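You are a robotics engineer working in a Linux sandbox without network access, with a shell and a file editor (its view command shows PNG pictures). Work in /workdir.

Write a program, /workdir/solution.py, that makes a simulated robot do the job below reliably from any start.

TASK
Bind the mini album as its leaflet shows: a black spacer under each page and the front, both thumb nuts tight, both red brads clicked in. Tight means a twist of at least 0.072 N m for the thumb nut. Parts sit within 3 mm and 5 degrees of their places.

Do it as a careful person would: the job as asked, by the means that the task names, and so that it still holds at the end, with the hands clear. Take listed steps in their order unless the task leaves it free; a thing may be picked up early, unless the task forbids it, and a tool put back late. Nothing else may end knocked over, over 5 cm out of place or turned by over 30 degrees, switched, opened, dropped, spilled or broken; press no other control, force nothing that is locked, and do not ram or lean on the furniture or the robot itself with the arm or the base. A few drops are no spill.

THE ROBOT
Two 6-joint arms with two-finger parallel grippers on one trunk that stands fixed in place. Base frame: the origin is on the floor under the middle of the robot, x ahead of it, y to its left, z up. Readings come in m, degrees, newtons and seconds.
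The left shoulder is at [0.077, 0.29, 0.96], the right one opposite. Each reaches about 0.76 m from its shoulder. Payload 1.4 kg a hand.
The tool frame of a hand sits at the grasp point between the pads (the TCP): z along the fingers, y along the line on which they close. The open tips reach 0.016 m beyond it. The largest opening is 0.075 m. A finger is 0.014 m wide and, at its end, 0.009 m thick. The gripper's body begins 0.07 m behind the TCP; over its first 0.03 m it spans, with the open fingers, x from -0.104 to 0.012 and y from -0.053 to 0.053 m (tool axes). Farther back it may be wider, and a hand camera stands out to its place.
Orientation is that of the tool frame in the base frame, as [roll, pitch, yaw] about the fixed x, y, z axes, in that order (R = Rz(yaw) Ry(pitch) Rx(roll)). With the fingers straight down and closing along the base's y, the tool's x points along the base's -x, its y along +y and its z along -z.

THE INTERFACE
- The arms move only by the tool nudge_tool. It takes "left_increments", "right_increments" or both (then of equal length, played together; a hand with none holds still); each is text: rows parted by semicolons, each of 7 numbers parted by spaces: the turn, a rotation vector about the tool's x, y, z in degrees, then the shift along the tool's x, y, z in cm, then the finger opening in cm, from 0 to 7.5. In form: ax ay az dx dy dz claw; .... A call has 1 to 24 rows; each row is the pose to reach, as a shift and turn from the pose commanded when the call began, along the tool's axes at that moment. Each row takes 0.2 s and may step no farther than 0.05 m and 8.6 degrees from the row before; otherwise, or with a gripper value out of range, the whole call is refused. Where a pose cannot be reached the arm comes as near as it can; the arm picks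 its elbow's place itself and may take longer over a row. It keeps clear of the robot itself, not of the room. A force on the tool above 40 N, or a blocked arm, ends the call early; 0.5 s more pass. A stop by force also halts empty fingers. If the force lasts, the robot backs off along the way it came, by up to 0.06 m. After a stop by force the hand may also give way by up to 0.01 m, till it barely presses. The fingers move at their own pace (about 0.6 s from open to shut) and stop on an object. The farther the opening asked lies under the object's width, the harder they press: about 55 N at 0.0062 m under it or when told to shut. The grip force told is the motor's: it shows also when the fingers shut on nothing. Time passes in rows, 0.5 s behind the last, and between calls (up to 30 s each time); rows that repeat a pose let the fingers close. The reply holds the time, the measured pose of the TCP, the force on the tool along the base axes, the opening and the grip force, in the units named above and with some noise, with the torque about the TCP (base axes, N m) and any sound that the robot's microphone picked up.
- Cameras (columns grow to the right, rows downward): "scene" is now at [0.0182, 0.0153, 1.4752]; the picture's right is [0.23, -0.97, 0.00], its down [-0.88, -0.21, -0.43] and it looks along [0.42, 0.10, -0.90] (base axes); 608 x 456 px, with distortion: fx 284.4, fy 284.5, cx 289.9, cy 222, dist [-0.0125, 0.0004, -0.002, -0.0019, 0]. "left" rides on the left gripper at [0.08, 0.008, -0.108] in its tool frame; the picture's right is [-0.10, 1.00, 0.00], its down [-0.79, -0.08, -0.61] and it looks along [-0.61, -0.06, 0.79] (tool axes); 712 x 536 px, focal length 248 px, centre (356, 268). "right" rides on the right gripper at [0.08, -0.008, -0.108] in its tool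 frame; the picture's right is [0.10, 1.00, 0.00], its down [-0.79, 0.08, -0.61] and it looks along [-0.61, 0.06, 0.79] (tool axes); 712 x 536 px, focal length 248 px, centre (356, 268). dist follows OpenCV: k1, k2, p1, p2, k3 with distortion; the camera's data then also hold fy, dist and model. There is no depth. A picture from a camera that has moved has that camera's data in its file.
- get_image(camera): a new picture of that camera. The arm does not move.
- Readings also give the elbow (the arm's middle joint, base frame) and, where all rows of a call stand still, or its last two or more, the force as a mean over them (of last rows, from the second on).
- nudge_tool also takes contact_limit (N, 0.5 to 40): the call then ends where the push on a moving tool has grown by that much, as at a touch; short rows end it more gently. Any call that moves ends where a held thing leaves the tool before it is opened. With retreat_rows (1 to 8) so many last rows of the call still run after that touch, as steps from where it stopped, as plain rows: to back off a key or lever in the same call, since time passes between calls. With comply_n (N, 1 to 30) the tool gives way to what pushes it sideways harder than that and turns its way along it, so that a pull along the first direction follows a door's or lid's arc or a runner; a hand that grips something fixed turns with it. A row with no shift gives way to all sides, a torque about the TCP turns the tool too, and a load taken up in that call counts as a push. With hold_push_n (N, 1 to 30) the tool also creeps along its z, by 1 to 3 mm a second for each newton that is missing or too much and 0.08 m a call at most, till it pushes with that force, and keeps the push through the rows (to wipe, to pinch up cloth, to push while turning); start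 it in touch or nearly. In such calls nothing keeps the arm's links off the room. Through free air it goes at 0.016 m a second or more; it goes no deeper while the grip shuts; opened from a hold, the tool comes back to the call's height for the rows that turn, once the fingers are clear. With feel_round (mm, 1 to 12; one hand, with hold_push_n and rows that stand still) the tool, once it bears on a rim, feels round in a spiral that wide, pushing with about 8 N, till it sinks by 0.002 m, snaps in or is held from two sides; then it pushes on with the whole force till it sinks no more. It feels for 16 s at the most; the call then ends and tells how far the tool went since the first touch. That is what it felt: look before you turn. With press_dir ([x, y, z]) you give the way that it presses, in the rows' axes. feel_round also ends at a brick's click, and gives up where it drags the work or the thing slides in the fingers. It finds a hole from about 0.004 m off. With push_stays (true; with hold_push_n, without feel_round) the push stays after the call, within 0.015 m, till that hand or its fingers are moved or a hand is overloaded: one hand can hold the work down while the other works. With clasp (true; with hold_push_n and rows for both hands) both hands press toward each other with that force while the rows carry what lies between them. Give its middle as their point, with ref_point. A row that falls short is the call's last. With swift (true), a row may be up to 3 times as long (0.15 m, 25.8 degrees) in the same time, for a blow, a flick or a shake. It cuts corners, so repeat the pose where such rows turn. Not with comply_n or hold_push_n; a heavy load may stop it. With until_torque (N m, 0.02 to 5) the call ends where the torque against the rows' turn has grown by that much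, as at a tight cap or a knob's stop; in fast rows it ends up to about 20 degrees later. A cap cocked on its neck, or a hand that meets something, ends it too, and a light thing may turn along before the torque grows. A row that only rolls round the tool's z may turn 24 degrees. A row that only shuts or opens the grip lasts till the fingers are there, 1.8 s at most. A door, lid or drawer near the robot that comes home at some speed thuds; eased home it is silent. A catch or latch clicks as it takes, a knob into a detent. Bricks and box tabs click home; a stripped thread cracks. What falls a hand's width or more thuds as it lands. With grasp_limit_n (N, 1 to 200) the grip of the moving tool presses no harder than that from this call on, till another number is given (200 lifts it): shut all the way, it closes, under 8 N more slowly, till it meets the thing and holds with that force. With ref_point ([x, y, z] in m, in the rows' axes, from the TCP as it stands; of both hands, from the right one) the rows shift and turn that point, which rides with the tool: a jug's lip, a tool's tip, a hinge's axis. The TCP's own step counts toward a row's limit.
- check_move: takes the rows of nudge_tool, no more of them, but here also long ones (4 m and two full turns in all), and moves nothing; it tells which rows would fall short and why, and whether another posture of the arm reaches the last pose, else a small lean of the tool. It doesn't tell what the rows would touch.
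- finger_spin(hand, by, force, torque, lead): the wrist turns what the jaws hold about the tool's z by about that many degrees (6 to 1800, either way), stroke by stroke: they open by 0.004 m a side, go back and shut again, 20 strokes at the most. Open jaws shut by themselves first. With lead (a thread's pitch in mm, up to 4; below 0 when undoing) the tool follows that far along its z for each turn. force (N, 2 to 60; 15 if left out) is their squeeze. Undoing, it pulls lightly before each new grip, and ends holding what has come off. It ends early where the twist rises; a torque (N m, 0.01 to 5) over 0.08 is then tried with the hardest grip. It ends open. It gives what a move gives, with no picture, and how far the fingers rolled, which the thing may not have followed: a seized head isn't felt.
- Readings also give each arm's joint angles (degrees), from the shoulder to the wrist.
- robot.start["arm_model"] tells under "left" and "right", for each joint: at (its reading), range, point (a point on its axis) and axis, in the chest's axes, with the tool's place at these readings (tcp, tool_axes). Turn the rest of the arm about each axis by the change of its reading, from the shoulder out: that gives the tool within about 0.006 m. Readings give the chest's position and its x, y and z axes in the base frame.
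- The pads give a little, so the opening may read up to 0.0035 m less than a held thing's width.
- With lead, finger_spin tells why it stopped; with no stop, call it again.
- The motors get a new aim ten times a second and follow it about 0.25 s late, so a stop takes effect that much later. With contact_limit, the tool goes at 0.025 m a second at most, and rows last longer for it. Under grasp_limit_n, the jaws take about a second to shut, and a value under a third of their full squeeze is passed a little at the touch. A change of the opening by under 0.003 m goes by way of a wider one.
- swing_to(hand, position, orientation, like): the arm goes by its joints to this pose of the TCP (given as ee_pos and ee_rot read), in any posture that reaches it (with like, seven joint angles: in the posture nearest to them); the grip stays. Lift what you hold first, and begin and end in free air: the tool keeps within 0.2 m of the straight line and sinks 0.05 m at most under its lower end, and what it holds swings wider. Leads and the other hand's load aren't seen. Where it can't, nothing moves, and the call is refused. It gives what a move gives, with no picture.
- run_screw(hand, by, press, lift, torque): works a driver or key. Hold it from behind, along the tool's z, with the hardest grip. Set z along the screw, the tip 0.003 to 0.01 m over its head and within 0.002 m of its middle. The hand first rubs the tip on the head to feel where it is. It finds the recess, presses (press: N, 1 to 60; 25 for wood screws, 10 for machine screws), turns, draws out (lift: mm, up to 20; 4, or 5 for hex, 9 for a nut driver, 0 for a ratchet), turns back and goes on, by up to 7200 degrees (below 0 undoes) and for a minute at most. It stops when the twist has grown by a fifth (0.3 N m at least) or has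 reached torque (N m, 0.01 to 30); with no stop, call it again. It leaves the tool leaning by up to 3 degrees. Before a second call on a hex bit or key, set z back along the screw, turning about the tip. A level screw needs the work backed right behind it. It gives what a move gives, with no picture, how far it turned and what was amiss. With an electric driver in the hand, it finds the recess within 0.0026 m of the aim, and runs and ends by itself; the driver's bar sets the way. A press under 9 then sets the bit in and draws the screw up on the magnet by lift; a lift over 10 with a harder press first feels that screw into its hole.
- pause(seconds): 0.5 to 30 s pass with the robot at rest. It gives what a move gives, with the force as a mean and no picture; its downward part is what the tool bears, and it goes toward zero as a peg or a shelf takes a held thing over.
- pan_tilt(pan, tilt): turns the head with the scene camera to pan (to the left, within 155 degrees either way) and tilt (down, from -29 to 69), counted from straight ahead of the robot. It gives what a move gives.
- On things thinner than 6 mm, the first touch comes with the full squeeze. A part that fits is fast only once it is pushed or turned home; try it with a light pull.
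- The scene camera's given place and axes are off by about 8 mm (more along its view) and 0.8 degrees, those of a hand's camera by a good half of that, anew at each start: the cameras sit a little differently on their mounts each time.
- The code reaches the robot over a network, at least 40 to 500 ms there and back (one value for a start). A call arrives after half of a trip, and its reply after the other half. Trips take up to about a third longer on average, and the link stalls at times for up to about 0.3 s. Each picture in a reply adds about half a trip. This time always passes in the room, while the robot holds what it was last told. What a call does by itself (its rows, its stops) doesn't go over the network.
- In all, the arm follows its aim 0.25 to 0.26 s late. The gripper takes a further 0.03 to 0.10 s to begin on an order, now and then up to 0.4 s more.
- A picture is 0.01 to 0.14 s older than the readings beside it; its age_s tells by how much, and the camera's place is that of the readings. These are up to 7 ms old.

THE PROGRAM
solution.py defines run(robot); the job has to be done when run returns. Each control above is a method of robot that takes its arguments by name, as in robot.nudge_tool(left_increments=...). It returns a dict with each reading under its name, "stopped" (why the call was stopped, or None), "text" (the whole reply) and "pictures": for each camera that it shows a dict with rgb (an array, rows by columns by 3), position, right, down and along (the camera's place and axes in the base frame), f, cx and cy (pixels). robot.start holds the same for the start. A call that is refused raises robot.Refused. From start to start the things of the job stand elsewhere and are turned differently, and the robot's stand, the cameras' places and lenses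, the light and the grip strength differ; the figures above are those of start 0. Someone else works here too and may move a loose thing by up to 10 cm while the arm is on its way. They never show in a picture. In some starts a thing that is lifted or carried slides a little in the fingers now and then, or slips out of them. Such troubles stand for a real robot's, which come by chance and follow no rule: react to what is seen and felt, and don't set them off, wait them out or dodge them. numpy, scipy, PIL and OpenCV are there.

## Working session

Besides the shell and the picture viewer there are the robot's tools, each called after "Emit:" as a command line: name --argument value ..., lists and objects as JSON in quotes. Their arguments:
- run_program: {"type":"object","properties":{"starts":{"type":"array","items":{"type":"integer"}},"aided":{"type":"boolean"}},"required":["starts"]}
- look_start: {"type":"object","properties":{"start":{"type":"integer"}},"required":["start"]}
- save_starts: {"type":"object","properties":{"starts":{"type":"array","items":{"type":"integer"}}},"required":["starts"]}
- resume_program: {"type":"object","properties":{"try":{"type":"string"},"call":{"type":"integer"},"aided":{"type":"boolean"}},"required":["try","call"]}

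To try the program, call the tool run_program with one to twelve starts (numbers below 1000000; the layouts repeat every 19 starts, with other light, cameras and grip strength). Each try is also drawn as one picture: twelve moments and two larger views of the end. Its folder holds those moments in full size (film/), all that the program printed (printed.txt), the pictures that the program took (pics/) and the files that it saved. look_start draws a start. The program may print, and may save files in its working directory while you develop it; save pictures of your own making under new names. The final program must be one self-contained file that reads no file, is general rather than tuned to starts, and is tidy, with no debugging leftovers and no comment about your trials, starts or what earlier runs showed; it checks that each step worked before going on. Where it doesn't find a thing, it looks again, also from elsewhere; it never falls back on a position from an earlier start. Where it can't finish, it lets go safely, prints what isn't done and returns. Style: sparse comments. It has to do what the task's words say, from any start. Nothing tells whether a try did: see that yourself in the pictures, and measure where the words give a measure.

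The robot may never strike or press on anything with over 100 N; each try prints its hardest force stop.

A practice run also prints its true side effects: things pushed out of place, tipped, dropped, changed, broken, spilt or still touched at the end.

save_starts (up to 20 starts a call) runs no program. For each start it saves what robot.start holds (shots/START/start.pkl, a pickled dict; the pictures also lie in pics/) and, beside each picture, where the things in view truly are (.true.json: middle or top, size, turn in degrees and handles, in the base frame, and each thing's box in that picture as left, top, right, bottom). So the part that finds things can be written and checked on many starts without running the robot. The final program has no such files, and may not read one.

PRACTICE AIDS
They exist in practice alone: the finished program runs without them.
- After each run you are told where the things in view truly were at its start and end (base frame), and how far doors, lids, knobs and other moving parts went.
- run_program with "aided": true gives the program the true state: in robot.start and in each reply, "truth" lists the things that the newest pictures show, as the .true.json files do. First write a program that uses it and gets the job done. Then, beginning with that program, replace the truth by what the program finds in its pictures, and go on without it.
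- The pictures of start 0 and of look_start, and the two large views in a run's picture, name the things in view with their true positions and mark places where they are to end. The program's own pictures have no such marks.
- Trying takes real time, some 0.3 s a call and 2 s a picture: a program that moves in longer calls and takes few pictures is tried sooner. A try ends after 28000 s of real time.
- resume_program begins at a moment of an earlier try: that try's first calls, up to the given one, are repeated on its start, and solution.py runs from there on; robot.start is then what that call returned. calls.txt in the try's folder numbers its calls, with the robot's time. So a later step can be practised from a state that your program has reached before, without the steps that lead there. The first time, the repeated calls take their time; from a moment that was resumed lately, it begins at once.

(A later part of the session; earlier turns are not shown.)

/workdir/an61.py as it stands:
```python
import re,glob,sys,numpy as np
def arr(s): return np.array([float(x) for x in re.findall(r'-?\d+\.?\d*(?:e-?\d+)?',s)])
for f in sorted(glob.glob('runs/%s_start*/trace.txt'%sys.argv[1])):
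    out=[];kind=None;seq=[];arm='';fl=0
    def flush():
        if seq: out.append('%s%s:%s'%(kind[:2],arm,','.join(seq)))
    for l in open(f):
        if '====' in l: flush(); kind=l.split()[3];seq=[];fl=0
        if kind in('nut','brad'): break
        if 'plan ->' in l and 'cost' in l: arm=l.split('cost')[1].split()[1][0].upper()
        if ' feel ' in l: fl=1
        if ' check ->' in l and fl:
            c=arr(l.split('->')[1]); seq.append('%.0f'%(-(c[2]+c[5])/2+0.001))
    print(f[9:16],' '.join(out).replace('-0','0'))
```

Emit:
run_program --starts '[43,44,45,46,47,48,49,50,51,52,53,55]' --aided true

```text
start 43: the program ran to its end; ended at 1272 s after 617 calls; force stops 0; side effects: none; picture: runs/020_start43/film.png
truly, at the start (base frame, m): spacer strip middle [0.427, 0.142, 0.76], turned 48.0 degrees; album page middle [0.282, 0.1, 0.761], turned -126.0 degrees; spacer strip middle [0.461, 0.11, 0.76], turned 48.0 degrees; album page middle [0.591, -0.221, 0.761], turned 40.0 degrees; spacer strip middle [0.496, 0.078, 0.76], turned 48.0 degrees; album page middle [0.534, -0.151, 0.761], turned 40.0 degrees; spacer strip middle [0.531, 0.047, 0.76], turned 48.0 degrees; album page middle [0.209, 0.152, 0.761], turned -126.0 degrees; spacer strip middle [0.566, 0.015, 0.76], turned 48.0 degrees; album front middle [0.327, 0.228, 0.759], turned -44.0 degrees; thumb nut middle [0.506, -0.051, 0.752], turned -121.0 degrees; berry brad middle [0.689, -0.055, 0.757], turned -141.0 degrees; thumb nut middle [0.678, -0.125, 0.752], turned -127.0 degrees; berry brad middle [0.721, -0.094, 0.757], turned -141.0 degrees; page rest middle [0.245, 0.126, 0.751], turned -36.0 degrees; cover rest middle [0.327, 0.228, 0.751], turned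 46.0 degrees
truly, at the end (base frame, m): spacer strip middle [0.391, -0.012, 0.786], turned -45.0 degrees; album page middle [0.377, -0.026, 0.767], turned -45.0 degrees; album page middle [0.377, -0.026, 0.773], turned -45.0 degrees; spacer strip middle [0.392, -0.012, 0.774], turned -45.0 degrees; album page middle [0.377, -0.027, 0.779], turned -45.0 degrees; spacer strip middle [0.391, -0.011, 0.768], turned -45.0 degrees; album page middle [0.377, -0.026, 0.785], turned -44.0 degrees; spacer strip middle [0.391, -0.012, 0.762], turned -45.0 degrees; album front middle [0.377, -0.027, 0.789], turned -45.0 degrees; thumb nut middle [0.42, -0.04, 0.797], turned -179.0 degrees; berry brad middle [0.333, -0.002, 0.793], turned -111.0 degrees; thumb nut middle [0.363, 0.017, 0.797], turned -168.0 degrees; berry brad middle [0.403, -0.07, 0.793], turned -142.0 degrees; red gift box right lid wing middle [0.205, 0.432, 0.746], turned to 0.0 degrees (shut 90.0, open 0.0); cover rest middle [0.327, 0.228, 0.751], turned 46.0 degrees; red gift box lid middle [0.14, 0.494, 0.746], turned to -0.0 degrees (shut 90.0, open 0.0)
truly, parts that move: red gift box right lid wing turns from 90 (shut) to 0 (open) degrees: 0 at the start, 0 to 0 on the way, 0 at the end; red gift box right back ear turns from 90 (shut) to 0 (open) degrees: 0 at the start, 0 to 0 on the way, 0 at the end; red gift box lid turns from 90 (shut) to 0 (open) degrees: -0 at the start, -0 to -0 on the way, -0 at the end
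The album is bound.

start 44: the program ran to its end; ended at 1427 s after 672 calls; force stops 2, the hardest at 42 N; side effects: none; picture: runs/020_start44/film.png
truly, at the start (base frame, m): spacer strip middle [0.42, 0.136, 0.76], turned 45.0 degrees; album page middle [0.266, 0.115, 0.761], turned -136.0 degrees; spacer strip middle [0.453, 0.103, 0.76], turned 45.0 degrees; album page middle [0.572, -0.21, 0.761], turned 42.0 degrees; spacer strip middle [0.487, 0.07, 0.76], turned 45.0 degrees; album page middle [0.512, -0.143, 0.761], turned 42.0 degrees; spacer strip middle [0.52, 0.036, 0.76], turned 45.0 degrees; album page middle [0.203, 0.18, 0.761], turned -136.0 degrees; spacer strip middle [0.553, 0.003, 0.76], turned 45.0 degrees; album front middle [0.343, 0.235, 0.759], turned -54.0 degrees; thumb nut middle [0.599, -0.056, 0.752], turned -131.0 degrees; berry brad middle [0.619, -0.106, 0.757], turned -119.0 degrees; thumb nut middle [0.626, 0.015, 0.752], turned -122.0 degrees; cover rest middle [0.343, 0.235, 0.751], turned 36.0 degrees; page rest middle [0.234, 0.147, 0.751], turned -46.0 degrees; spacer rest middle [0.487, 0.07, 0.751], turned -45.0 degrees
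truly, at the end (base frame, m): spacer strip middle [0.391, -0.012, 0.786], turned -45.0 degrees; album page middle [0.376, -0.027, 0.767], turned -45.0 degrees; spacer strip middle [0.391, -0.012, 0.78], turned -45.0 degrees; album page middle [0.377, -0.027, 0.773], turned -45.0 degrees; spacer strip middle [0.391, -0.013, 0.774], turned -45.0 degrees; album page middle [0.377, -0.027, 0.779], turned -45.0 degrees; spacer strip middle [0.391, -0.012, 0.768], turned -45.0 degrees; album page middle [0.376, -0.027, 0.785], turned -45.0 degrees; spacer strip middle [0.391, -0.012, 0.762], turned -45.0 degrees; album front middle [0.377, -0.027, 0.789], turned -45.0 degrees; thumb nut middle [0.42, -0.04, 0.797], turned 168.0 degrees; berry brad middle [0.333, -0.001, 0.793], turned -119.0 degrees; thumb nut middle [0.363, 0.016, 0.797], turned -168.0 degrees; berry brad middle [0.402, -0.07, 0.793], turned -119.0 degrees; red gift box right lid wing middle [0.205, 0.432, 0.746], turned to 0.0 degrees (shut 90.0, open 0.0); red gift box lid middle [0.14, 0.494, 0.746], turned to -0.0 degrees (shut 90.0, open 0.0)
truly, parts that move: red gift box right lid wing turns from 90 (shut) to 0 (open) degrees: 0 at the start, 0 to 0 on the way, 0 at the end; red gift box lid turns from 90 (shut) to 0 (open) degrees: -0 at the start, -0 to -0 on the way, -0 at the end; red gift box tuck flap turns from 90 (shut) to 0 (open) degrees: -0 at the start, -0 to -0 on the way, -0 at the end; red gift box right inner wall turns from 90 (shut) to 0 (open) degrees: 0 at the start, 0 to 0 on the way, 0 at the end; red gift box right back ear turns from 90 (shut) to 0 (open) degrees: 0 at the start, 0 to 0 on the way, 0 at the end; red gift box right wall top turns from 90 (shut) to 0 (open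) degrees: -0 at the start, -0 to -0 on the way, -0 at the end
the cream lies out of reach
the cream lies out of reach
the left arm was stopped: stopped in row 5 (left hand): the force on the tool passed its limit at 42 N (the readings are from after the stop); the commanded pose is now the measured one
the left arm was stopped: stopped in row 6 (left hand): the force on the tool passed its limit at 40 N (the readings are from after the stop); the commanded pose is now the measured one
the left arm was stopped: stopped in row 5 (left hand): the arm was blocked (hand on something outside); the commanded pose is now the measured one
the cream lies out of reach
the cream lies out of reach
the cream lies out of reach
The album is bound.

start 45: the program ran to its end; ended at 1179 s after 647 calls; force stops 0; side effects: none; picture: runs/020_start45/film.png
truly, at the start (base frame, m): spacer strip middle [0.422, 0.133, 0.76], turned 48.0 degrees; album page middle [0.257, 0.102, 0.761], turned -153.0 degrees; spacer strip middle [0.458, 0.102, 0.76], turned 48.0 degrees; album page middle [0.579, -0.232, 0.761], turned 46.0 degrees; spacer strip middle [0.493, 0.071, 0.76], turned 48.0 degrees; album page middle [0.514, -0.169, 0.761], turned 46.0 degrees; spacer strip middle [0.528, 0.04, 0.76], turned 48.0 degrees; album page middle [0.217, 0.183, 0.761], turned -153.0 degrees; spacer strip middle [0.563, 0.008, 0.76], turned 48.0 degrees; album front middle [0.339, 0.239, 0.759], turned -36.0 degrees; thumb nut middle [0.486, -0.093, 0.752], turned -125.0 degrees; berry brad middle [0.679, -0.069, 0.757], turned -114.0 degrees; thumb nut middle [0.608, -0.128, 0.752], turned -150.0 degrees; berry brad middle [0.724, -0.09, 0.757], turned -114.0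 degrees; page rest middle [0.237, 0.142, 0.751], turned -63.0 degrees; cover rest middle [0.339, 0.239, 0.751], turned 54.0 degrees
truly, at the end (base frame, m): spacer strip middle [0.391, -0.012, 0.786], turned -45.0 degrees; album page middle [0.376, -0.026, 0.767], turned -45.0 degrees; spacer strip middle [0.391, -0.012, 0.78], turned -45.0 degrees; album page middle [0.377, -0.026, 0.773], turned -45.0 degrees; spacer strip middle [0.391, -0.012, 0.774], turned -45.0 degrees; album page middle [0.377, -0.026, 0.779], turned -45.0 degrees; spacer strip middle [0.391, -0.012, 0.768], turned -45.0 degrees; album page middle [0.377, -0.026, 0.784], turned -45.0 degrees; spacer strip middle [0.391, -0.011, 0.762], turned -45.0 degrees; album front middle [0.376, -0.026, 0.789], turned -45.0 degrees; thumb nut middle [0.419, -0.04, 0.797], turned 169.0 degrees; berry brad middle [0.333, -0.001, 0.793], turned -84.0 degrees; thumb nut middle [0.363, 0.017, 0.797], turned 157.0 degrees; berry brad middle [0.402, -0.07, 0.793], turned -100.0 degrees; red gift box right lid wing middle [0.205, 0.432, 0.746], turned to 0.0 degrees (shut 90.0, open 0.0); cover rest middle [0.339, 0.239, 0.751], turned 54.0 degrees
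truly, parts that move: red gift box right lid wing turns from 90 (shut) to 0 (open) degrees: 0 at the start, 0 to 0 on the way, 0 at the end; red gift box right inner wall turns from 90 (shut) to 0 (open) degrees: 0 at the start, 0 to 0 on the way, 0 at the end; red gift box right back ear turns from 90 (shut) to 0 (open) degrees: 0 at the start, 0 to 0 on the way, 0 at the end
the right arm was stopped: stopped in row 14 (right hand): the held thing left the tool; the commanded pose is now the measured one
The album is bound.

start 46: the program ran to its end; ended at 1300 s after 631 calls; force stops 0; side effects: none; picture: runs/020_start46/film.png
truly, at the start (base frame, m): spacer strip middle [0.428, 0.125, 0.76], turned 45.0 degrees; album page middle [0.272, 0.127, 0.761], turned -137.0 degrees; spacer strip middle [0.461, 0.092, 0.76], turned 45.0 degrees; album page middle [0.572, -0.208, 0.761], turned 45.0 degrees; spacer strip middle [0.495, 0.059, 0.76], turned 45.0 degrees; album page middle [0.509, -0.144, 0.761], turned 45.0 degrees; spacer strip middle [0.528, 0.026, 0.76], turned 45.0 degrees; album page middle [0.211, 0.193, 0.761], turned -137.0 degrees; spacer strip middle [0.561, -0.008, 0.76], turned 45.0 degrees; album front middle [0.36, 0.218, 0.759], turned -37.0 degrees; thumb nut middle [0.599, -0.069, 0.752], turned -115.0 degrees; berry brad middle [0.656, -0.053, 0.757], turned -129.0 degrees; thumb nut middle [0.664, -0.16, 0.752], turned -146.0 degrees; berry brad middle [0.694, -0.085, 0.757], turned -129.0 degrees; album back middle [0.377, -0.026, 0.778], turned -45.0 degrees; page rest middle [0.242, 0.16, 0.751], turned -47.0 degrees
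truly, at the end (base frame, m): spacer strip middle [0.391, -0.013, 0.786], turned -45.0 degrees; album page middle [0.376, -0.027, 0.767], turned -45.0 degrees; spacer strip middle [0.39, -0.012, 0.78], turned -45.0 degrees; album page middle [0.377, -0.026, 0.773], turned -45.0 degrees; spacer strip middle [0.391, -0.012, 0.774], turned -45.0 degrees; album page middle [0.376, -0.027, 0.779], turned -45.0 degrees; album page middle [0.376, -0.027, 0.784], turned -45.0 degrees; spacer strip middle [0.391, -0.012, 0.762], turned -45.0 degrees; album front middle [0.376, -0.027, 0.789], turned -45.0 degrees; thumb nut middle [0.419, -0.04, 0.797], turned 175.0 degrees; berry brad middle [0.332, -0.001, 0.793], turned -103.0 degrees; thumb nut middle [0.363, 0.016, 0.797], turned 152.0 degrees; berry brad middle [0.401, -0.07, 0.793], turned -127.0 degrees; red gift box right lid wing middle [0.205, 0.432, 0.746], turned to 0.0 degrees (shut 90.0, open 0.0); red gift box lid middle [0.14, 0.493, 0.746], turned to -0.0 degrees (shut 90.0, open 0.0); red gift box tuck flap middle [0.19, 0.543, 0.746], turned to -0.0 degrees (shut 90.0, open 0.0)
truly, parts that move: red gift box right lid wing turns from 90 (shut) to 0 (open) degrees: 0 at the start, 0 to 0 on the way, 0 at the end; red gift box lid turns from 90 (shut) to 0 (open) degrees: -0 at the start, -0 to -0 on the way, -0 at the end; red gift box tuck flap turns from 90 (shut) to 0 (open) degrees: -0 at the start, -0 to -0 on the way, -0 at the end; red gift box right inner wall turns from 90 (shut) to 0 (open) degrees: 0 at the start, 0 to 0 on the way, 0 at the end; red gift box right wall top turns from 90 (shut) to 0 (open) degrees: -0 at the start, -0 to -0 on the way, -0 at the end
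The album is bound.

start 47: the program ran to its end; ended at 1114 s after 592 calls; force stops 0; side effects: none; picture: runs/020_start47/film.png
truly, at the start (base frame, m): spacer strip middle [0.411, 0.162, 0.76], turned 44.0 degrees; album page middle [0.268, 0.123, 0.761], turned -140.0 degrees; spacer strip middle [0.444, 0.128, 0.76], turned 44.0 degrees; album page middle [0.563, -0.187, 0.761], turned 49.0 degrees; spacer strip middle [0.476, 0.094, 0.76], turned 44.0 degrees; album page middle [0.495, -0.128, 0.761], turned 49.0 degrees; spacer strip middle [0.509, 0.06, 0.76], turned 44.0 degrees; album page middle [0.21, 0.192, 0.761], turned -140.0 degrees; spacer strip middle [0.541, 0.026, 0.76], turned 44.0 degrees; album front middle [0.319, 0.286, 0.759], turned -37.0 degrees; thumb nut middle [0.596, -0.076, 0.752], turned -132.0 degrees; berry brad middle [0.637, -0.037, 0.757], turned -126.0 degrees; thumb nut middle [0.62, 0.024, 0.752], turned -111.0 degrees; page rest middle [0.239, 0.157, 0.751], turned -50.0 degrees; cover rest middle [0.319, 0.286, 0.751], turned 53.0 degrees; album back middle [0.377, -0.026, 0.778], turned -45.0 degrees
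truly, at the end (base frame, m): spacer strip middle [0.391, -0.012, 0.786], turned -45.0 degrees; album page middle [0.378, -0.026, 0.767], turned -45.0 degrees; spacer strip middle [0.391, -0.012, 0.78], turned -44.0 degrees; album page middle [0.378, -0.027, 0.773], turned -45.0 degrees; spacer strip middle [0.392, -0.012, 0.774], turned -45.0 degrees; album page middle [0.377, -0.026, 0.779], turned -44.0 degrees; spacer strip middle [0.391, -0.011, 0.768], turned -45.0 degrees; album page middle [0.377, -0.026, 0.784], turned -44.0 degrees; spacer strip middle [0.392, -0.012, 0.762], turned -45.0 degrees; album front middle [0.377, -0.027, 0.789], turned -45.0 degrees; thumb nut middle [0.42, -0.04, 0.797], turned 156.0 degrees; berry brad middle [0.333, -0.002, 0.793], turned -96.0 degrees; thumb nut middle [0.363, 0.016, 0.797], turned -167.0 degrees; berry brad middle [0.403, -0.071, 0.793], turned -130.0 degrees; red gift box right lid wing middle [0.205, 0.432, 0.746], turned to 0.0 degrees (shut 90.0, open 0.0); cover rest middle [0.319, 0.286, 0.751], turned 53.0 degrees
truly, parts that move: red gift box right lid wing turns from 90 (shut) to 0 (open) degrees: 0 at the start, 0 to 0 on the way, 0 at the end; red gift box right inner wall turns from 90 (shut) to 0 (open) degrees: 0 at the start, 0 to 0 on the way, 0 at the end; red gift box lid turns from 90 (shut) to 0 (open) degrees: -0 at the start, -0 to -0 on the way, -0 at the end; red gift box right wall top turns from 90 (shut) to 0 (open) degrees: -0 at the start, -0 to -0 on the way, -0 at the end
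The album is bound.

start 48: the program ran to its end; ended at 1137 s after 653 calls; force stops 0; side effects: none; picture: runs/020_start48/film.png
truly, at the start (base frame, m): spacer strip middle [0.419, 0.139, 0.76], turned 46.0 degrees; album page middle [0.272, 0.096, 0.761], turned -131.0 degrees; spacer strip middle [0.453, 0.107, 0.76], turned 46.0 degrees; album page middle [0.58, -0.195, 0.761], turned 60.0 degrees; spacer strip middle [0.486, 0.074, 0.76], turned 46.0 degrees; album page middle [0.502, -0.15, 0.761], turned 60.0 degrees; spacer strip middle [0.52, 0.041, 0.76], turned 46.0 degrees; album page middle [0.205, 0.155, 0.761], turned -131.0 degrees; spacer strip middle [0.553, 0.008, 0.76], turned 46.0 degrees; album front middle [0.334, 0.24, 0.759], turned -71.0 degrees; thumb nut middle [0.572, -0.059, 0.752], turned -159.0 degrees; berry brad middle [0.611, -0.017, 0.757], turned -118.0 degrees; thumb nut middle [0.666, -0.131, 0.752], turned -109.0 degrees; berry brad middle [0.656, -0.04, 0.757], turned -118.0 degrees; page rest middle [0.238, 0.125, 0.751], turned -41.0 degrees; cover rest middle [0.334, 0.24, 0.751], turned 19.0 degrees
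truly, at the end (base frame, m): spacer strip middle [0.391, -0.012, 0.786], turned -45.0 degrees; album page middle [0.377, -0.027, 0.767], turned -45.0 degrees; spacer strip middle [0.391, -0.011, 0.78], turned -45.0 degrees; album page middle [0.376, -0.026, 0.773], turned -45.0 degrees; spacer strip middle [0.391, -0.012, 0.774], turned -45.0 degrees; album page middle [0.376, -0.026, 0.779], turned -45.0 degrees; spacer strip middle [0.391, -0.011, 0.768], turned -45.0 degrees; album page middle [0.376, -0.026, 0.785], turned -45.0 degrees; spacer strip middle [0.391, -0.012, 0.762], turned -45.0 degrees; album front middle [0.376, -0.026, 0.789], turned -45.0 degrees; thumb nut middle [0.419, -0.04, 0.797], turned 147.0 degrees; berry brad middle [0.332, -0.001, 0.793], turned -88.0 degrees; thumb nut middle [0.363, 0.017, 0.797], turned -152.0 degrees; berry brad middle [0.402, -0.07, 0.793], turned -113.0 degrees; red gift box right lid wing middle [0.205, 0.432, 0.746], turned to 0.0 degrees (shut 90.0, open 0.0); cover rest middle [0.334, 0.241, 0.751], turned 19.0 degrees
truly, parts that move: red gift box right lid wing turns from 90 (shut) to 0 (open) degrees: 0 at the start, 0 to 0 on the way, 0 at the end; red gift box right inner wall turns from 90 (shut) to 0 (open) degrees: 0 at the start, 0 to 0 on the way, 0 at the end
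The album is bound.

start 49: the program ran to its end; ended at 1088 s after 596 calls; force stops 0; side effects: none; picture: runs/020_start49/film.png
truly, at the start (base frame, m): spacer strip middle [0.419, 0.136, 0.76], turned 44.0 degrees; album page middle [0.252, 0.111, 0.761], turned -153.0 degrees; spacer strip middle [0.451, 0.102, 0.76], turned 44.0 degrees; album page middle [0.595, -0.194, 0.761], turned 43.0 degrees; spacer strip middle [0.484, 0.068, 0.76], turned 44.0 degrees; album page middle [0.534, -0.128, 0.761], turned 43.0 degrees; spacer strip middle [0.516, 0.034, 0.76], turned 44.0 degrees; album page middle [0.21, 0.191, 0.761], turned -153.0 degrees; spacer strip middle [0.548, 0.0, 0.76], turned 44.0 degrees; album front middle [0.332, 0.254, 0.759], turned -50.0 degrees; thumb nut middle [0.618, -0.07, 0.752], turned -150.0 degrees; berry brad middle [0.698, -0.014, 0.757], turned -128.0 degrees; thumb nut middle [0.621, 0.015, 0.752], turned -125.0 degrees; berry brad middle [0.737, -0.045, 0.757], turned -128.0 degrees; page rest middle [0.231, 0.151, 0.751], turned -63.0 degrees; album back middle [0.377, -0.026, 0.778], turned -45.0 degrees
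truly, at the end (base frame, m): spacer strip middle [0.39, -0.012, 0.786], turned -45.0 degrees; album page middle [0.376, -0.027, 0.767], turned -45.0 degrees; spacer strip middle [0.39, -0.012, 0.78], turned -45.0 degrees; album page middle [0.376, -0.027, 0.773], turned -45.0 degrees; spacer strip middle [0.391, -0.012, 0.774], turned -45.0 degrees; album page middle [0.376, -0.027, 0.779], turned -45.0 degrees; spacer strip middle [0.391, -0.012, 0.768], turned -45.0 degrees; album page middle [0.376, -0.026, 0.785], turned -45.0 degrees; spacer strip middle [0.391, -0.012, 0.762], turned -45.0 degrees; album front middle [0.376, -0.026, 0.789], turned -45.0 degrees; thumb nut middle [0.419, -0.04, 0.797], turned 145.0 degrees; berry brad middle [0.332, -0.001, 0.793], turned -98.0 degrees; thumb nut middle [0.363, 0.016, 0.797], turned -153.0 degrees; berry brad middle [0.401, -0.07, 0.793], turned -125.0 degrees; red gift box right lid wing middle [0.205, 0.432, 0.746], turned to 0.0 degrees (shut 90.0, open 0.0); cover rest middle [0.332, 0.254, 0.751], turned 40.0 degrees
truly, parts that move: red gift box right lid wing turns from 90 (shut) to 0 (open) degrees: 0 at the start, 0 to 0 on the way, 0 at the end; red gift box right inner wall turns from 90 (shut) to 0 (open) degrees: 0 at the start, 0 to 0 on the way, 0 at the end
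The album is bound.

start 50: the program ran to its end; ended at 755 s after 450 calls; force stops 0; side effects: none; picture: runs/020_start50/film.png
truly, at the start (base frame, m): spacer strip middle [0.425, 0.152, 0.76], turned 44.0 degrees; album page middle [0.27, 0.079, 0.761], turned -139.0 degrees; spacer strip middle [0.457, 0.118, 0.76], turned 44.0 degrees; album page middle [0.604, -0.207, 0.761], turned 50.0 degrees; spacer strip middle [0.49, 0.084, 0.76], turned 44.0 degrees; album page middle [0.534, -0.149, 0.761], turned 50.0 degrees; spacer strip middle [0.522, 0.051, 0.76], turned 44.0 degrees; album page middle [0.211, 0.147, 0.761], turned -139.0 degrees; spacer strip middle [0.555, 0.017, 0.76], turned 44.0 degrees; album front middle [0.319, 0.282, 0.759], turned -50.0 degrees; thumb nut middle [0.582, -0.047, 0.752], turned -137.0 degrees; thumb nut middle [0.672, -0.133, 0.752], turned -141.0 degrees; page rest middle [0.24, 0.113, 0.751], turned -49.0 degrees; album back middle [0.377, -0.026, 0.778], turned -45.0 degrees; cover rest middle [0.319, 0.282, 0.751], turned 40.0 degrees; spacer rest middle [0.49, 0.084, 0.751], turned -46.0 degrees
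truly, at the end (base frame, m): spacer strip middle [0.392, -0.013, 0.785], turned -45.0 degrees; album page middle [0.377, -0.027, 0.767], turned -45.0 degrees; spacer strip middle [0.392, -0.012, 0.779], turned -45.0 degrees; album page middle [0.377, -0.027, 0.772], turned -45.0 degrees; spacer strip middle [0.392, -0.012, 0.774], turned -45.0 degrees; album page middle [0.378, -0.027, 0.778], turned -45.0 degrees; spacer strip middle [0.392, -0.012, 0.768], turned -45.0 degrees; album page middle [0.378, -0.027, 0.784], turned -45.0 degrees; spacer strip middle [0.391, -0.012, 0.762], turned 135.0 degrees; album front middle [0.319, 0.282, 0.759], turned -50.0 degrees; thumb nut middle [0.582, -0.047, 0.752], turned -137.0 degrees; berry brad middle [0.614, -0.009, 0.757], turned -141.0 degrees; thumb nut middle [0.672, -0.133, 0.752], turned -141.0 degrees; berry brad middle [0.646, -0.048, 0.757], turned -141.0 degrees; red gift box right lid wing middle [0.205, 0.432, 0.746], turned to 0.0 degrees (shut 90.0, open 0.0); cover rest middle [0.319, 0.282, 0.751], turned 40.0 degrees
truly, parts that move: red gift box right lid wing turns from 90 (shut) to 0 (open) degrees: 0 at the start, 0 to 0 on the way, 0 at the end; red gift box right inner wall turns from 90 (shut) to 0 (open) degrees: 0 at the start, 0 to 0 on the way, 0 at the end; red gift box lid turns from 90 (shut) to 0 (open) degrees: -0 at the start, -0 to -0 on the way, -0 at the end; red gift box tuck flap turns from 90 (shut) to 0 (open) degrees: -0 at the start, -0 to -0 on the way, -0 at the end; red gift box right outer wall turns from 90 (shut) to 0 (open) degrees: -0 at the start, -0 to -0 on the way, -0 at the end
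the spacer is not fitted
Not done: spacer, front, nut, nut, brad, brad

start 51: the program ran to its end; ended at 1238 s after 641 calls; force stops 0; side effects: none; picture: runs/020_start51/film.png
truly, at the start (base frame, m): spacer strip middle [0.432, 0.13, 0.76], turned 46.0 degrees; album page middle [0.29, 0.128, 0.761], turned -134.0 degrees; spacer strip middle [0.466, 0.098, 0.76], turned 46.0 degrees; album page middle [0.557, -0.209, 0.761], turned 39.0 degrees; spacer strip middle [0.5, 0.065, 0.76], turned 46.0 degrees; album page middle [0.501, -0.139, 0.761], turned 39.0 degrees; spacer strip middle [0.533, 0.032, 0.76], turned 46.0 degrees; album page middle [0.225, 0.19, 0.761], turned -134.0 degrees; spacer strip middle [0.567, 0.0, 0.76], turned 46.0 degrees; album front middle [0.319, 0.278, 0.759], turned -54.0 degrees; thumb nut middle [0.6, -0.106, 0.752], turned -142.0 degrees; berry brad middle [0.645, -0.053, 0.757], turned -129.0 degrees; thumb nut middle [0.67, -0.162, 0.752], turned -112.0 degrees; page rest middle [0.258, 0.159, 0.751], turned -44.0 degrees; cover rest middle [0.319, 0.278, 0.751], turned 36.0 degrees; album back middle [0.377, -0.026, 0.778], turned -45.0 degrees
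truly, at the end (base frame, m): album page middle [0.376, -0.026, 0.767], turned -45.0 degrees; album page middle [0.377, -0.026, 0.773], turned -45.0 degrees; album page middle [0.376, -0.027, 0.779], turned -45.0 degrees; spacer strip middle [0.391, -0.012, 0.768], turned -45.0 degrees; album page middle [0.376, -0.027, 0.785], turned -45.0 degrees; spacer strip middle [0.391, -0.012, 0.762], turned -45.0 degrees; album front middle [0.377, -0.027, 0.789], turned -44.0 degrees; thumb nut middle [0.419, -0.04, 0.797], turned 148.0 degrees; berry brad middle [0.333, -0.002, 0.793], turned -130.0 degrees; thumb nut middle [0.363, 0.016, 0.797], turned -166.0 degrees; berry brad middle [0.403, -0.071, 0.793], turned -129.0 degrees; red gift box right lid wing middle [0.205, 0.432, 0.746], turned to 0.0 degrees (shut 90.0, open 0.0); cover rest middle [0.319, 0.278, 0.751], turned 36.0 degrees; red gift box right inner wall middle [0.145, 0.279, 0.746], turned to 0.0 degrees (shut 90.0, open 0.0); red gift box lid middle [0.14, 0.493, 0.746], turned to -0.0 degrees (shut 90.0, open 0.0); red gift box tuck flap middle [0.19, 0.543, 0.746], turned to -0.0 degrees (shut 90.0, open 0.0)
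truly, parts that move: red gift box right lid wing turns from 90 (shut) to 0 (open) degrees: 0 at the start, 0 to 0 on the way, 0 at the end; red gift box right back ear turns from 90 (shut) to 0 (open) degrees: 0 at the start, 0 to 0 on the way, 0 at the end; red gift box lid turns from 90 (shut) to 0 (open) degrees: -0 at the start, -0 to -0 on the way, -0 at the end; red gift box right inner wall turns from 90 (shut) to 0 (open) degrees: 0 at the start, 0 to 0 on the way, 0 at the end; red gift box tuck flap turns from 90 (shut) to 0 (open) degrees: -0 at the start, -0 to -0 on the way, -0 at the end; red gift box right wall top turns from 90 (shut) to 0 (open) degrees: -0 at the start, -0 to -0 on the way, -0 at the end
the left arm was stopped: stopped in row 12 (left hand): the held thing left the tool; the commanded pose is now the measured one
The album is bound.

start 52: the program ran to its end; ended at 1128 s after 624 calls; force stops 0; side effects: none; picture: runs/020_start52/film.png
truly, at the start (base frame, m): spacer strip middle [0.407, 0.134, 0.76], turned 49.0 degrees; album page middle [0.279, 0.135, 0.761], turned -137.0 degrees; spacer strip middle [0.443, 0.104, 0.76], turned 49.0 degrees; album page middle [0.577, -0.221, 0.761], turned 32.0 degrees; spacer strip middle [0.478, 0.073, 0.76], turned 49.0 degrees; album page middle [0.529, -0.144, 0.761], turned 32.0 degrees; spacer strip middle [0.514, 0.042, 0.76], turned 49.0 degrees; album page middle [0.218, 0.201, 0.761], turned -137.0 degrees; spacer strip middle [0.549, 0.011, 0.76], turned 49.0 degrees; album front middle [0.317, 0.271, 0.759], turned -51.0 degrees; thumb nut middle [0.484, -0.076, 0.752], turned -151.0 degrees; thumb nut middle [0.602, -0.07, 0.752],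 turned -110.0 degrees; page rest middle [0.248, 0.168, 0.751], turned -47.0 degrees; cover rest middle [0.317, 0.271, 0.751], turned 39.0 degrees; album back middle [0.377, -0.026, 0.778], turned -45.0 degrees; spacer rest middle [0.478, 0.073, 0.751], turned -41.0 degrees
truly, at the end (base frame, m): spacer strip middle [0.392, -0.012, 0.786], turned -45.0 degrees; album page middle [0.377, -0.026, 0.767], turned -45.0 degrees; spacer strip middle [0.391, -0.012, 0.78], turned -45.0 degrees; album page middle [0.377, -0.026, 0.773], turned -45.0 degrees; spacer strip middle [0.392, -0.012, 0.774], turned -45.0 degrees; album page middle [0.377, -0.026, 0.779], turned -45.0 degrees; spacer strip middle [0.391, -0.011, 0.768], turned -45.0 degrees; album page middle [0.377, -0.026, 0.785], turned -45.0 degrees; spacer strip middle [0.392, -0.011, 0.762], turned -45.0 degrees; album front middle [0.377, -0.027, 0.789], turned -45.0 degrees; thumb nut middle [0.42, -0.04, 0.797], turned 145.0 degrees; berry brad middle [0.333, -0.001, 0.793], turned -114.0 degrees; thumb nut middle [0.363, 0.017, 0.797], turned -164.0 degrees; berry brad middle [0.402, -0.07, 0.793], turned -130.0 degrees; red gift box right lid wing middle [0.205, 0.432, 0.746], turned to 0.0 degrees (shut 90.0, open 0.0); cover rest middle [0.317, 0.271, 0.751], turned 39.0 degrees
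truly, parts that move: red gift box right lid wing turns from 90 (shut) to 0 (open) degrees: 0 at the start, 0 to 0 on the way, 0 at the end; red gift box right inner wall turns from 90 (shut) to 0 (open) degrees: 0 at the start, 0 to 0 on the way, 0 at the end; red gift box lid turns from 90 (shut) to 0 (open) degrees: -0 at the start, -0 to -0 on the way, -0 at the end; red gift box tuck flap turns from 90 (shut) to 0 (open) degrees: -0 at the start, -0 to -0 on the way, -0 at the end
The album is bound.

start 53: the program ran to its end; ended at 1127 s after 603 calls; force stops 0; side effects: none; picture: runs/020_start53/film.png
truly, at the start (base frame, m): spacer strip middle [0.407, 0.148, 0.76], turned 49.0 degrees; album page middle [0.271, 0.14, 0.761], turned -133.0 degrees; spacer strip middle [0.442, 0.117, 0.76], turned 49.0 degrees; album page middle [0.594, -0.196, 0.761], turned 41.0 degrees; spacer strip middle [0.477, 0.086, 0.76], turned 49.0 degrees; album page middle [0.534, -0.128, 0.761], turned 41.0 degrees; spacer strip middle [0.512, 0.055, 0.76], turned 49.0 degrees; album page middle [0.205, 0.202, 0.761], turned -133.0 degrees; spacer strip middle [0.548, 0.024, 0.76], turned 49.0 degrees; album front middle [0.326, 0.277, 0.759], turned -48.0 degrees; thumb nut middle [0.598, -0.027, 0.752], turned -140.0 degrees; berry brad middle [0.662, -0.107, 0.757], turned -116.0 degrees; thumb nut middle [0.616, -0.067, 0.752], turned -106.0 degrees; berry brad middle [0.707, -0.129, 0.757], turned -116.0 degrees; cover rest middle [0.326, 0.277, 0.751], turned 42.0 degrees; album back middle [0.377, -0.026, 0.778], turned -45.0 degrees
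truly, at the end (base frame, m): spacer strip middle [0.39, -0.012, 0.786], turned -45.0 degrees; album page middle [0.376, -0.027, 0.767], turned -45.0 degrees; spacer strip middle [0.391, -0.011, 0.78], turned -45.0 degrees; album page middle [0.376, -0.027, 0.773], turned -45.0 degrees; album page middle [0.376, -0.026, 0.779], turned -45.0 degrees; spacer strip middle [0.391, -0.012, 0.768], turned -45.0 degrees; album page middle [0.376, -0.026, 0.785], turned -45.0 degrees; spacer strip middle [0.39, -0.012, 0.762], turned -45.0 degrees; album front middle [0.377, -0.027, 0.789], turned -44.0 degrees; thumb nut middle [0.419, -0.04, 0.797], turned 167.0 degrees; berry brad middle [0.333, -0.002, 0.793], turned -87.0 degrees; thumb nut middle [0.362, 0.017, 0.797], turned -168.0 degrees; berry brad middle [0.403, -0.07, 0.793], turned -116.0 degrees; red gift box right lid wing middle [0.205, 0.432, 0.746], turned to 0.0 degrees (shut 90.0, open 0.0); cover rest middle [0.326, 0.277, 0.751], turned 42.0 degrees; red gift box lid middle [0.14, 0.493, 0.746], turned to -0.0 degrees (shut 90.0, open 0.0)
truly, parts that move: red gift box right lid wing turns from 90 (shut) to 0 (open) degrees: 0 at the start, 0 to 0 on the way, 0 at the end; red gift box lid turns from 90 (shut) to 0 (open) degrees: -0 at the start, -0 to -0 on the way, -0 at the end; red gift box tuck flap turns from 90 (shut) to 0 (open) degrees: -0 at the start, -0 to -0 on the way, -0 at the end; red gift box right inner wall turns from 90 (shut) to 0 (open) degrees: 0 at the start, 0 to 0 on the way, 0 at the end; red gift box right wall top turns from 90 (shut) to 0 (open) degrees: -0 at the start, -0 to -0 on the way, -0 at the end
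The album is bound.

start 55: the program ran to its end; ended at 2602 s after 1069 calls; force stops 0; side effects: album red is still touched; picture: runs/020_start55/film.png
truly, at the start (base frame, m): spacer strip middle [0.41, 0.146, 0.76], turned 39.0 degrees; album page middle [0.267, 0.076, 0.761], turned -134.0 degrees; spacer strip middle [0.439, 0.11, 0.76], turned 39.0 degrees; album page middle [0.589, -0.202, 0.761], turned 42.0 degrees; spacer strip middle [0.468, 0.073, 0.76], turned 39.0 degrees; album page middle [0.529, -0.135, 0.761], turned 42.0 degrees; spacer strip middle [0.498, 0.036, 0.76], turned 39.0 degrees; album page middle [0.202, 0.138, 0.761], turned -134.0 degrees; spacer strip middle [0.527, -0.001, 0.76], turned 39.0 degrees; album front middle [0.325, 0.256, 0.759], turned -59.0 degrees; thumb nut middle [0.619, -0.057, 0.752], turned -95.0 degrees; berry brad middle [0.651, -0.021, 0.757], turned -135.0 degrees; thumb nut middle [0.661, -0.092, 0.752], turned -146.0 degrees; berry brad middle [0.686, -0.056, 0.757], turned -135.0 degrees; album back middle [0.377, -0.026, 0.778], turned -45.0 degrees; page rest middle [0.234, 0.107, 0.751], turned -44.0 degrees
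truly, at the end (base frame, m): spacer strip middle [0.41, 0.146, 0.76], turned 39.0 degrees; album page middle [0.348, 0.003, 0.769], turned -41.0 degrees; spacer strip middle [0.439, 0.109, 0.76], turned 39.0 degrees; album page middle [0.363, -0.017, 0.803], turned -44.0 degrees; spacer strip middle [0.361, 0.018, 0.77], turned -41.0 degrees; album page middle [0.528, -0.135, 0.761], turned 42.0 degrees; spacer strip middle [0.551, 0.047, 0.757], turned 27.0 degrees; album page middle [0.202, 0.138, 0.761], turned -134.0 degrees; spacer strip middle [0.361, 0.019, 0.764], turned -41.0 degrees; album front middle [0.325, 0.256, 0.759], turned -59.0 degrees; thumb nut middle [0.619, -0.057, 0.752], turned -95.0 degrees; berry brad middle [0.651, -0.021, 0.757], turned -135.0 degrees; thumb nut middle [0.661, -0.092, 0.752], turned -146.0 degrees; berry brad middle [0.686, -0.056, 0.757], turned -135.0 degrees; album back middle [0.348, 0.003, 0.78], turned -41.0 degrees; spacer rest middle [0.469, 0.073, 0.751], turned -51.0 degrees
truly, parts that move: red gift box right lid wing turns from 90 (shut) to 0 (open) degrees: 0 at the start, 0 to 0 on the way, 0 at the end; red gift box right back ear turns from 90 (shut) to 0 (open) degrees: 0 at the start, 0 to 0 on the way, 0 at the end
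the right arm was stopped: stopped in row 11 (right hand): the held thing left the tool; the commanded pose is now the measured one
the red does not go down the posts
the red does not go down the posts
the red does not go down the posts
the red does not go down the posts
the red does not go down the posts
the red does not go down the posts
the red does not go down the posts
cap; left 11
```

```bash
cd /workdir; python3 an61.py 020 | cut -c1-330; for s in 50 44; do grep "====\|TROUBLE\|seated\|find ->" runs/020_start$s/trace.txt | sed 's/  */ /g' | cut -c1-110 | awk -v s=$s '(s==50&&$1>380)||(s==44&&$1>280&&$1<700)' | head -46; echo; done
```

```text
start43 spR:4,12,34 blR:4,7,11,31 spR:4,12,29 reR:1,0,4,11,25 spR:4,12,24 crR:3,9,14,18 spR:5,12,18 grL:5,11 spL:2,9,9 frL:-1,2,7
start44 spR:-1,5,13,34 blR:6,12,31 spR:4,11,26 reR:1,6,11,24 spR:-1,4,11,21 crR:4,9,14,19 spR:3,11,15 grL:5,7,13 spL:4,8,12 frL:5,10
start45 spR:5,5,15,32 blL:1,0,2,7,7,7,7,7,7,7,7,17,30,32 spL:2,7,8,12,25,27 reR:4,7,13,26 spR:5,11,21 crR:3,12,19 spR:4,7,12 grR:4,11,13 spR:4,9 frL:0,6,10
start46 spR:4,11,32 blL:3,7,10,30 spR:4,7,13,26 reR:4,11,24 spR:5,12,21 crR:4,7,10,20 spR:5,7,11 grL:5,7,12 spL:4,8 frL:4,11
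start47 spR:4,12,31 blL:5,12,32 spL:-1,5,12,26 reR:1,3,12,29 spR:5,5,16,23 crR:2,9,12,19 spL:4,8,11,15 grL:0,4,12 spL:4,9,8 frL:6,5,8
start48 spR:4,7,13,33 blR:2,9,13,29 spR:0,4,12,27 reR:0,0,5,12,29 spR:3,10,19 crR:0,2,7,10,16 spR:2,10,14 grL:4,12 spL:4,10,13 frL:5,8,9
start49 spR:4,10,32 blR:3,11,32 spR:3,10,26 reR:3,7,11,25 spR:5,11,22 crR:3,12,17 spR:3,12,14 grR:1,8,13,17 spR:4,7 frL:0,3,11
start50 spR:0,-1,7,12,35 blL:3,11,30 spL:6,7,15,28 reR:3,7,11,24 spR:4,6,12,20 crR:4,7,12,21 spL:4,11,16 grL:6,7,13 spL:5,5,5,5,5,5
start51 spR:0,0,0,10,33 blR:4,11,31 spR:4,7,11,26 reR:5,13,26 spR:5,7,15,21 crR:3,7,12,20 spL:5,6,15 grL:4,7,11 spL:3,9,12 frR:5,11
start52 spR:4,11,35 blL:4,12,31 spL:5,10,24 reR:4,7,12,26 spR:4,6,14,19 crR:3,7,12,18 spR:5,12,15 grL:5,13 spL:-2,-2,-3,-3,3,8,8,7 frL:6,7,9
start53 spR:4,7,12,34 blL:0,5,10,27 spL:5,11,27 reR:3,7,7,13,23 spR:3,10,19 crR:4,10,17 spR:4,11,16 grL:4,11 spL:-1,-2,6,5,5,5,8,4 frL:1,7
start55 spL:-1,-1,0,-8,-2,-1,-1,-1,-1,-2,-2,-3,-2,-2,-2,-3,-2,-2,-2,-2,-3,-2,-2,-2,-3,-3,-2,-3,-3,5,4,16,33 blL:-3,-3,-2,-3,-2,-2,-3,-2,-3,-3,4,15,28,28,28,28,28,28 spL:-3,-3,-3,-2,-3,-2,-3,-3,-3,-3,-3,-3,-4,-3,-5,-4,-3,-2,-4,-3,-2,-4,-2,-5,-4,-3,-4,12,24 reR:-1,-1,0,-1,-1,0,-1,0,0,0,-1,-1,0,-1,-1,0,-1,0,-1,-5,-1,-1,-1,0,-1,0,0,
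 410 seated -> True [-0.36 0.91 0.37 0.06 -0.12 -0.03]
 410 bind ==== spacer call 219
 454 seated -> True [-1.46 0.51 -0.96 0.66 -0.4 0.16]
 454 bind ==== green call 244
 481 bind ==== green call 260
 529 seated -> True [-0.72 0.1 -0.52 1.09 0.33 -0.26]
 529 bind ==== spacer call 285
 591 seated -> False [-0.29 0.93 10.62 -0.49 0.72 0.06]
 591 bind ==== spacer call 314
 604 bind ==== spacer call 325
 613 bind ==== spacer call 333
 625 bind ==== spacer call 343
 638 bind ==== spacer call 354
 651 bind ==== spacer call 364
 661 bind ==== spacer call 373
 674 bind ==== spacer call 384
 686 bind ==== spacer call 394
 697 bind ==== spacer call 404
 714 bind ==== spacer call 418
 726 bind ==== spacer call 428
 736 bind ==== spacer call 437

 287 seated -> True [-0.06 -0.85 0.9 -0.34 0.11 -0.01]
 287 bind ==== spacer call 130
 346 seated -> True [-1.25 -0.67 2.26 0.03 -0.08 0.05]
 346 bind ==== cream call 159
 346 bind TROUBLE the cream lies out of reach
 380 find -> [619.8 319.6 749.8] yaw -149.7 lean 0.0
 380 bind ==== cream call 172
 380 bind TROUBLE the cream lies out of reach
 410 find -> [610.3 284.4 746.4] yaw 46.5 lean 0.0
 410 bind ==== cream call 184
 418 go TROUBLE the left arm was stopped: stopped in row 5 (left hand): the force on the tool passed its limit
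 418 take TROUBLE the left arm was stopped: stopped in row 5 (left hand): the force on the tool passed its lim
 418 bind TROUBLE the left arm was stopped: stopped in row 5 (left hand): the force on the tool passed its lim
 420 bind ==== cream call 187
 422 go TROUBLE the left arm was stopped: stopped in row 6 (left hand): the force on the tool passed its limit
 422 take TROUBLE the left arm was stopped: stopped in row 6 (left hand): the force on the tool passed its lim
 422 bind TROUBLE the left arm was stopped: stopped in row 6 (left hand): the force on the tool passed its lim
 424 bind ==== cream call 189
 428 go TROUBLE the left arm was stopped: stopped in row 5 (left hand): the arm was blocked (hand on something
 428 take TROUBLE the left arm was stopped: stopped in row 5 (left hand): the arm was blocked (hand on somethi
 428 bind TROUBLE the left arm was stopped: stopped in row 5 (left hand): the arm was blocked (hand on somethi
 430 bind ==== cream call 192
 455 find -> [773. 71.7 747.4] yaw -34.1 lean 0.0
 455 bind ==== cream call 204
 455 bind TROUBLE the cream lies out of reach
 466 find -> [806.6 29.2 747. ] yaw 156.4 lean 0.0
 466 bind ==== cream call 206
 466 bind TROUBLE the cream lies out of reach
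 476 find -> [898.2 5.6 745.6] yaw 153.3 lean 0.0
 476 bind ==== cream call 209
 476 bind TROUBLE the cream lies out of reach
 501 find -> [ 500.6 -151.9 747.7] yaw 40.3 lean 0.0
 501 bind ==== cream call 218
 553 seated -> True [-0.28 -0.63 1.28 0.26 -0.14 -0.05]
 553 bind ==== spacer call 243
 608 seated -> True [-0.76 -0.8 0.97 -0.2 -0.55 -0.16]
 608 bind ==== green call 273
 644 bind ==== green call 290
 698 seated -> True [-1.37 -0.43 0.82 0.54 0.35 -0.08]
 698 bind ==== spacer call 315
```

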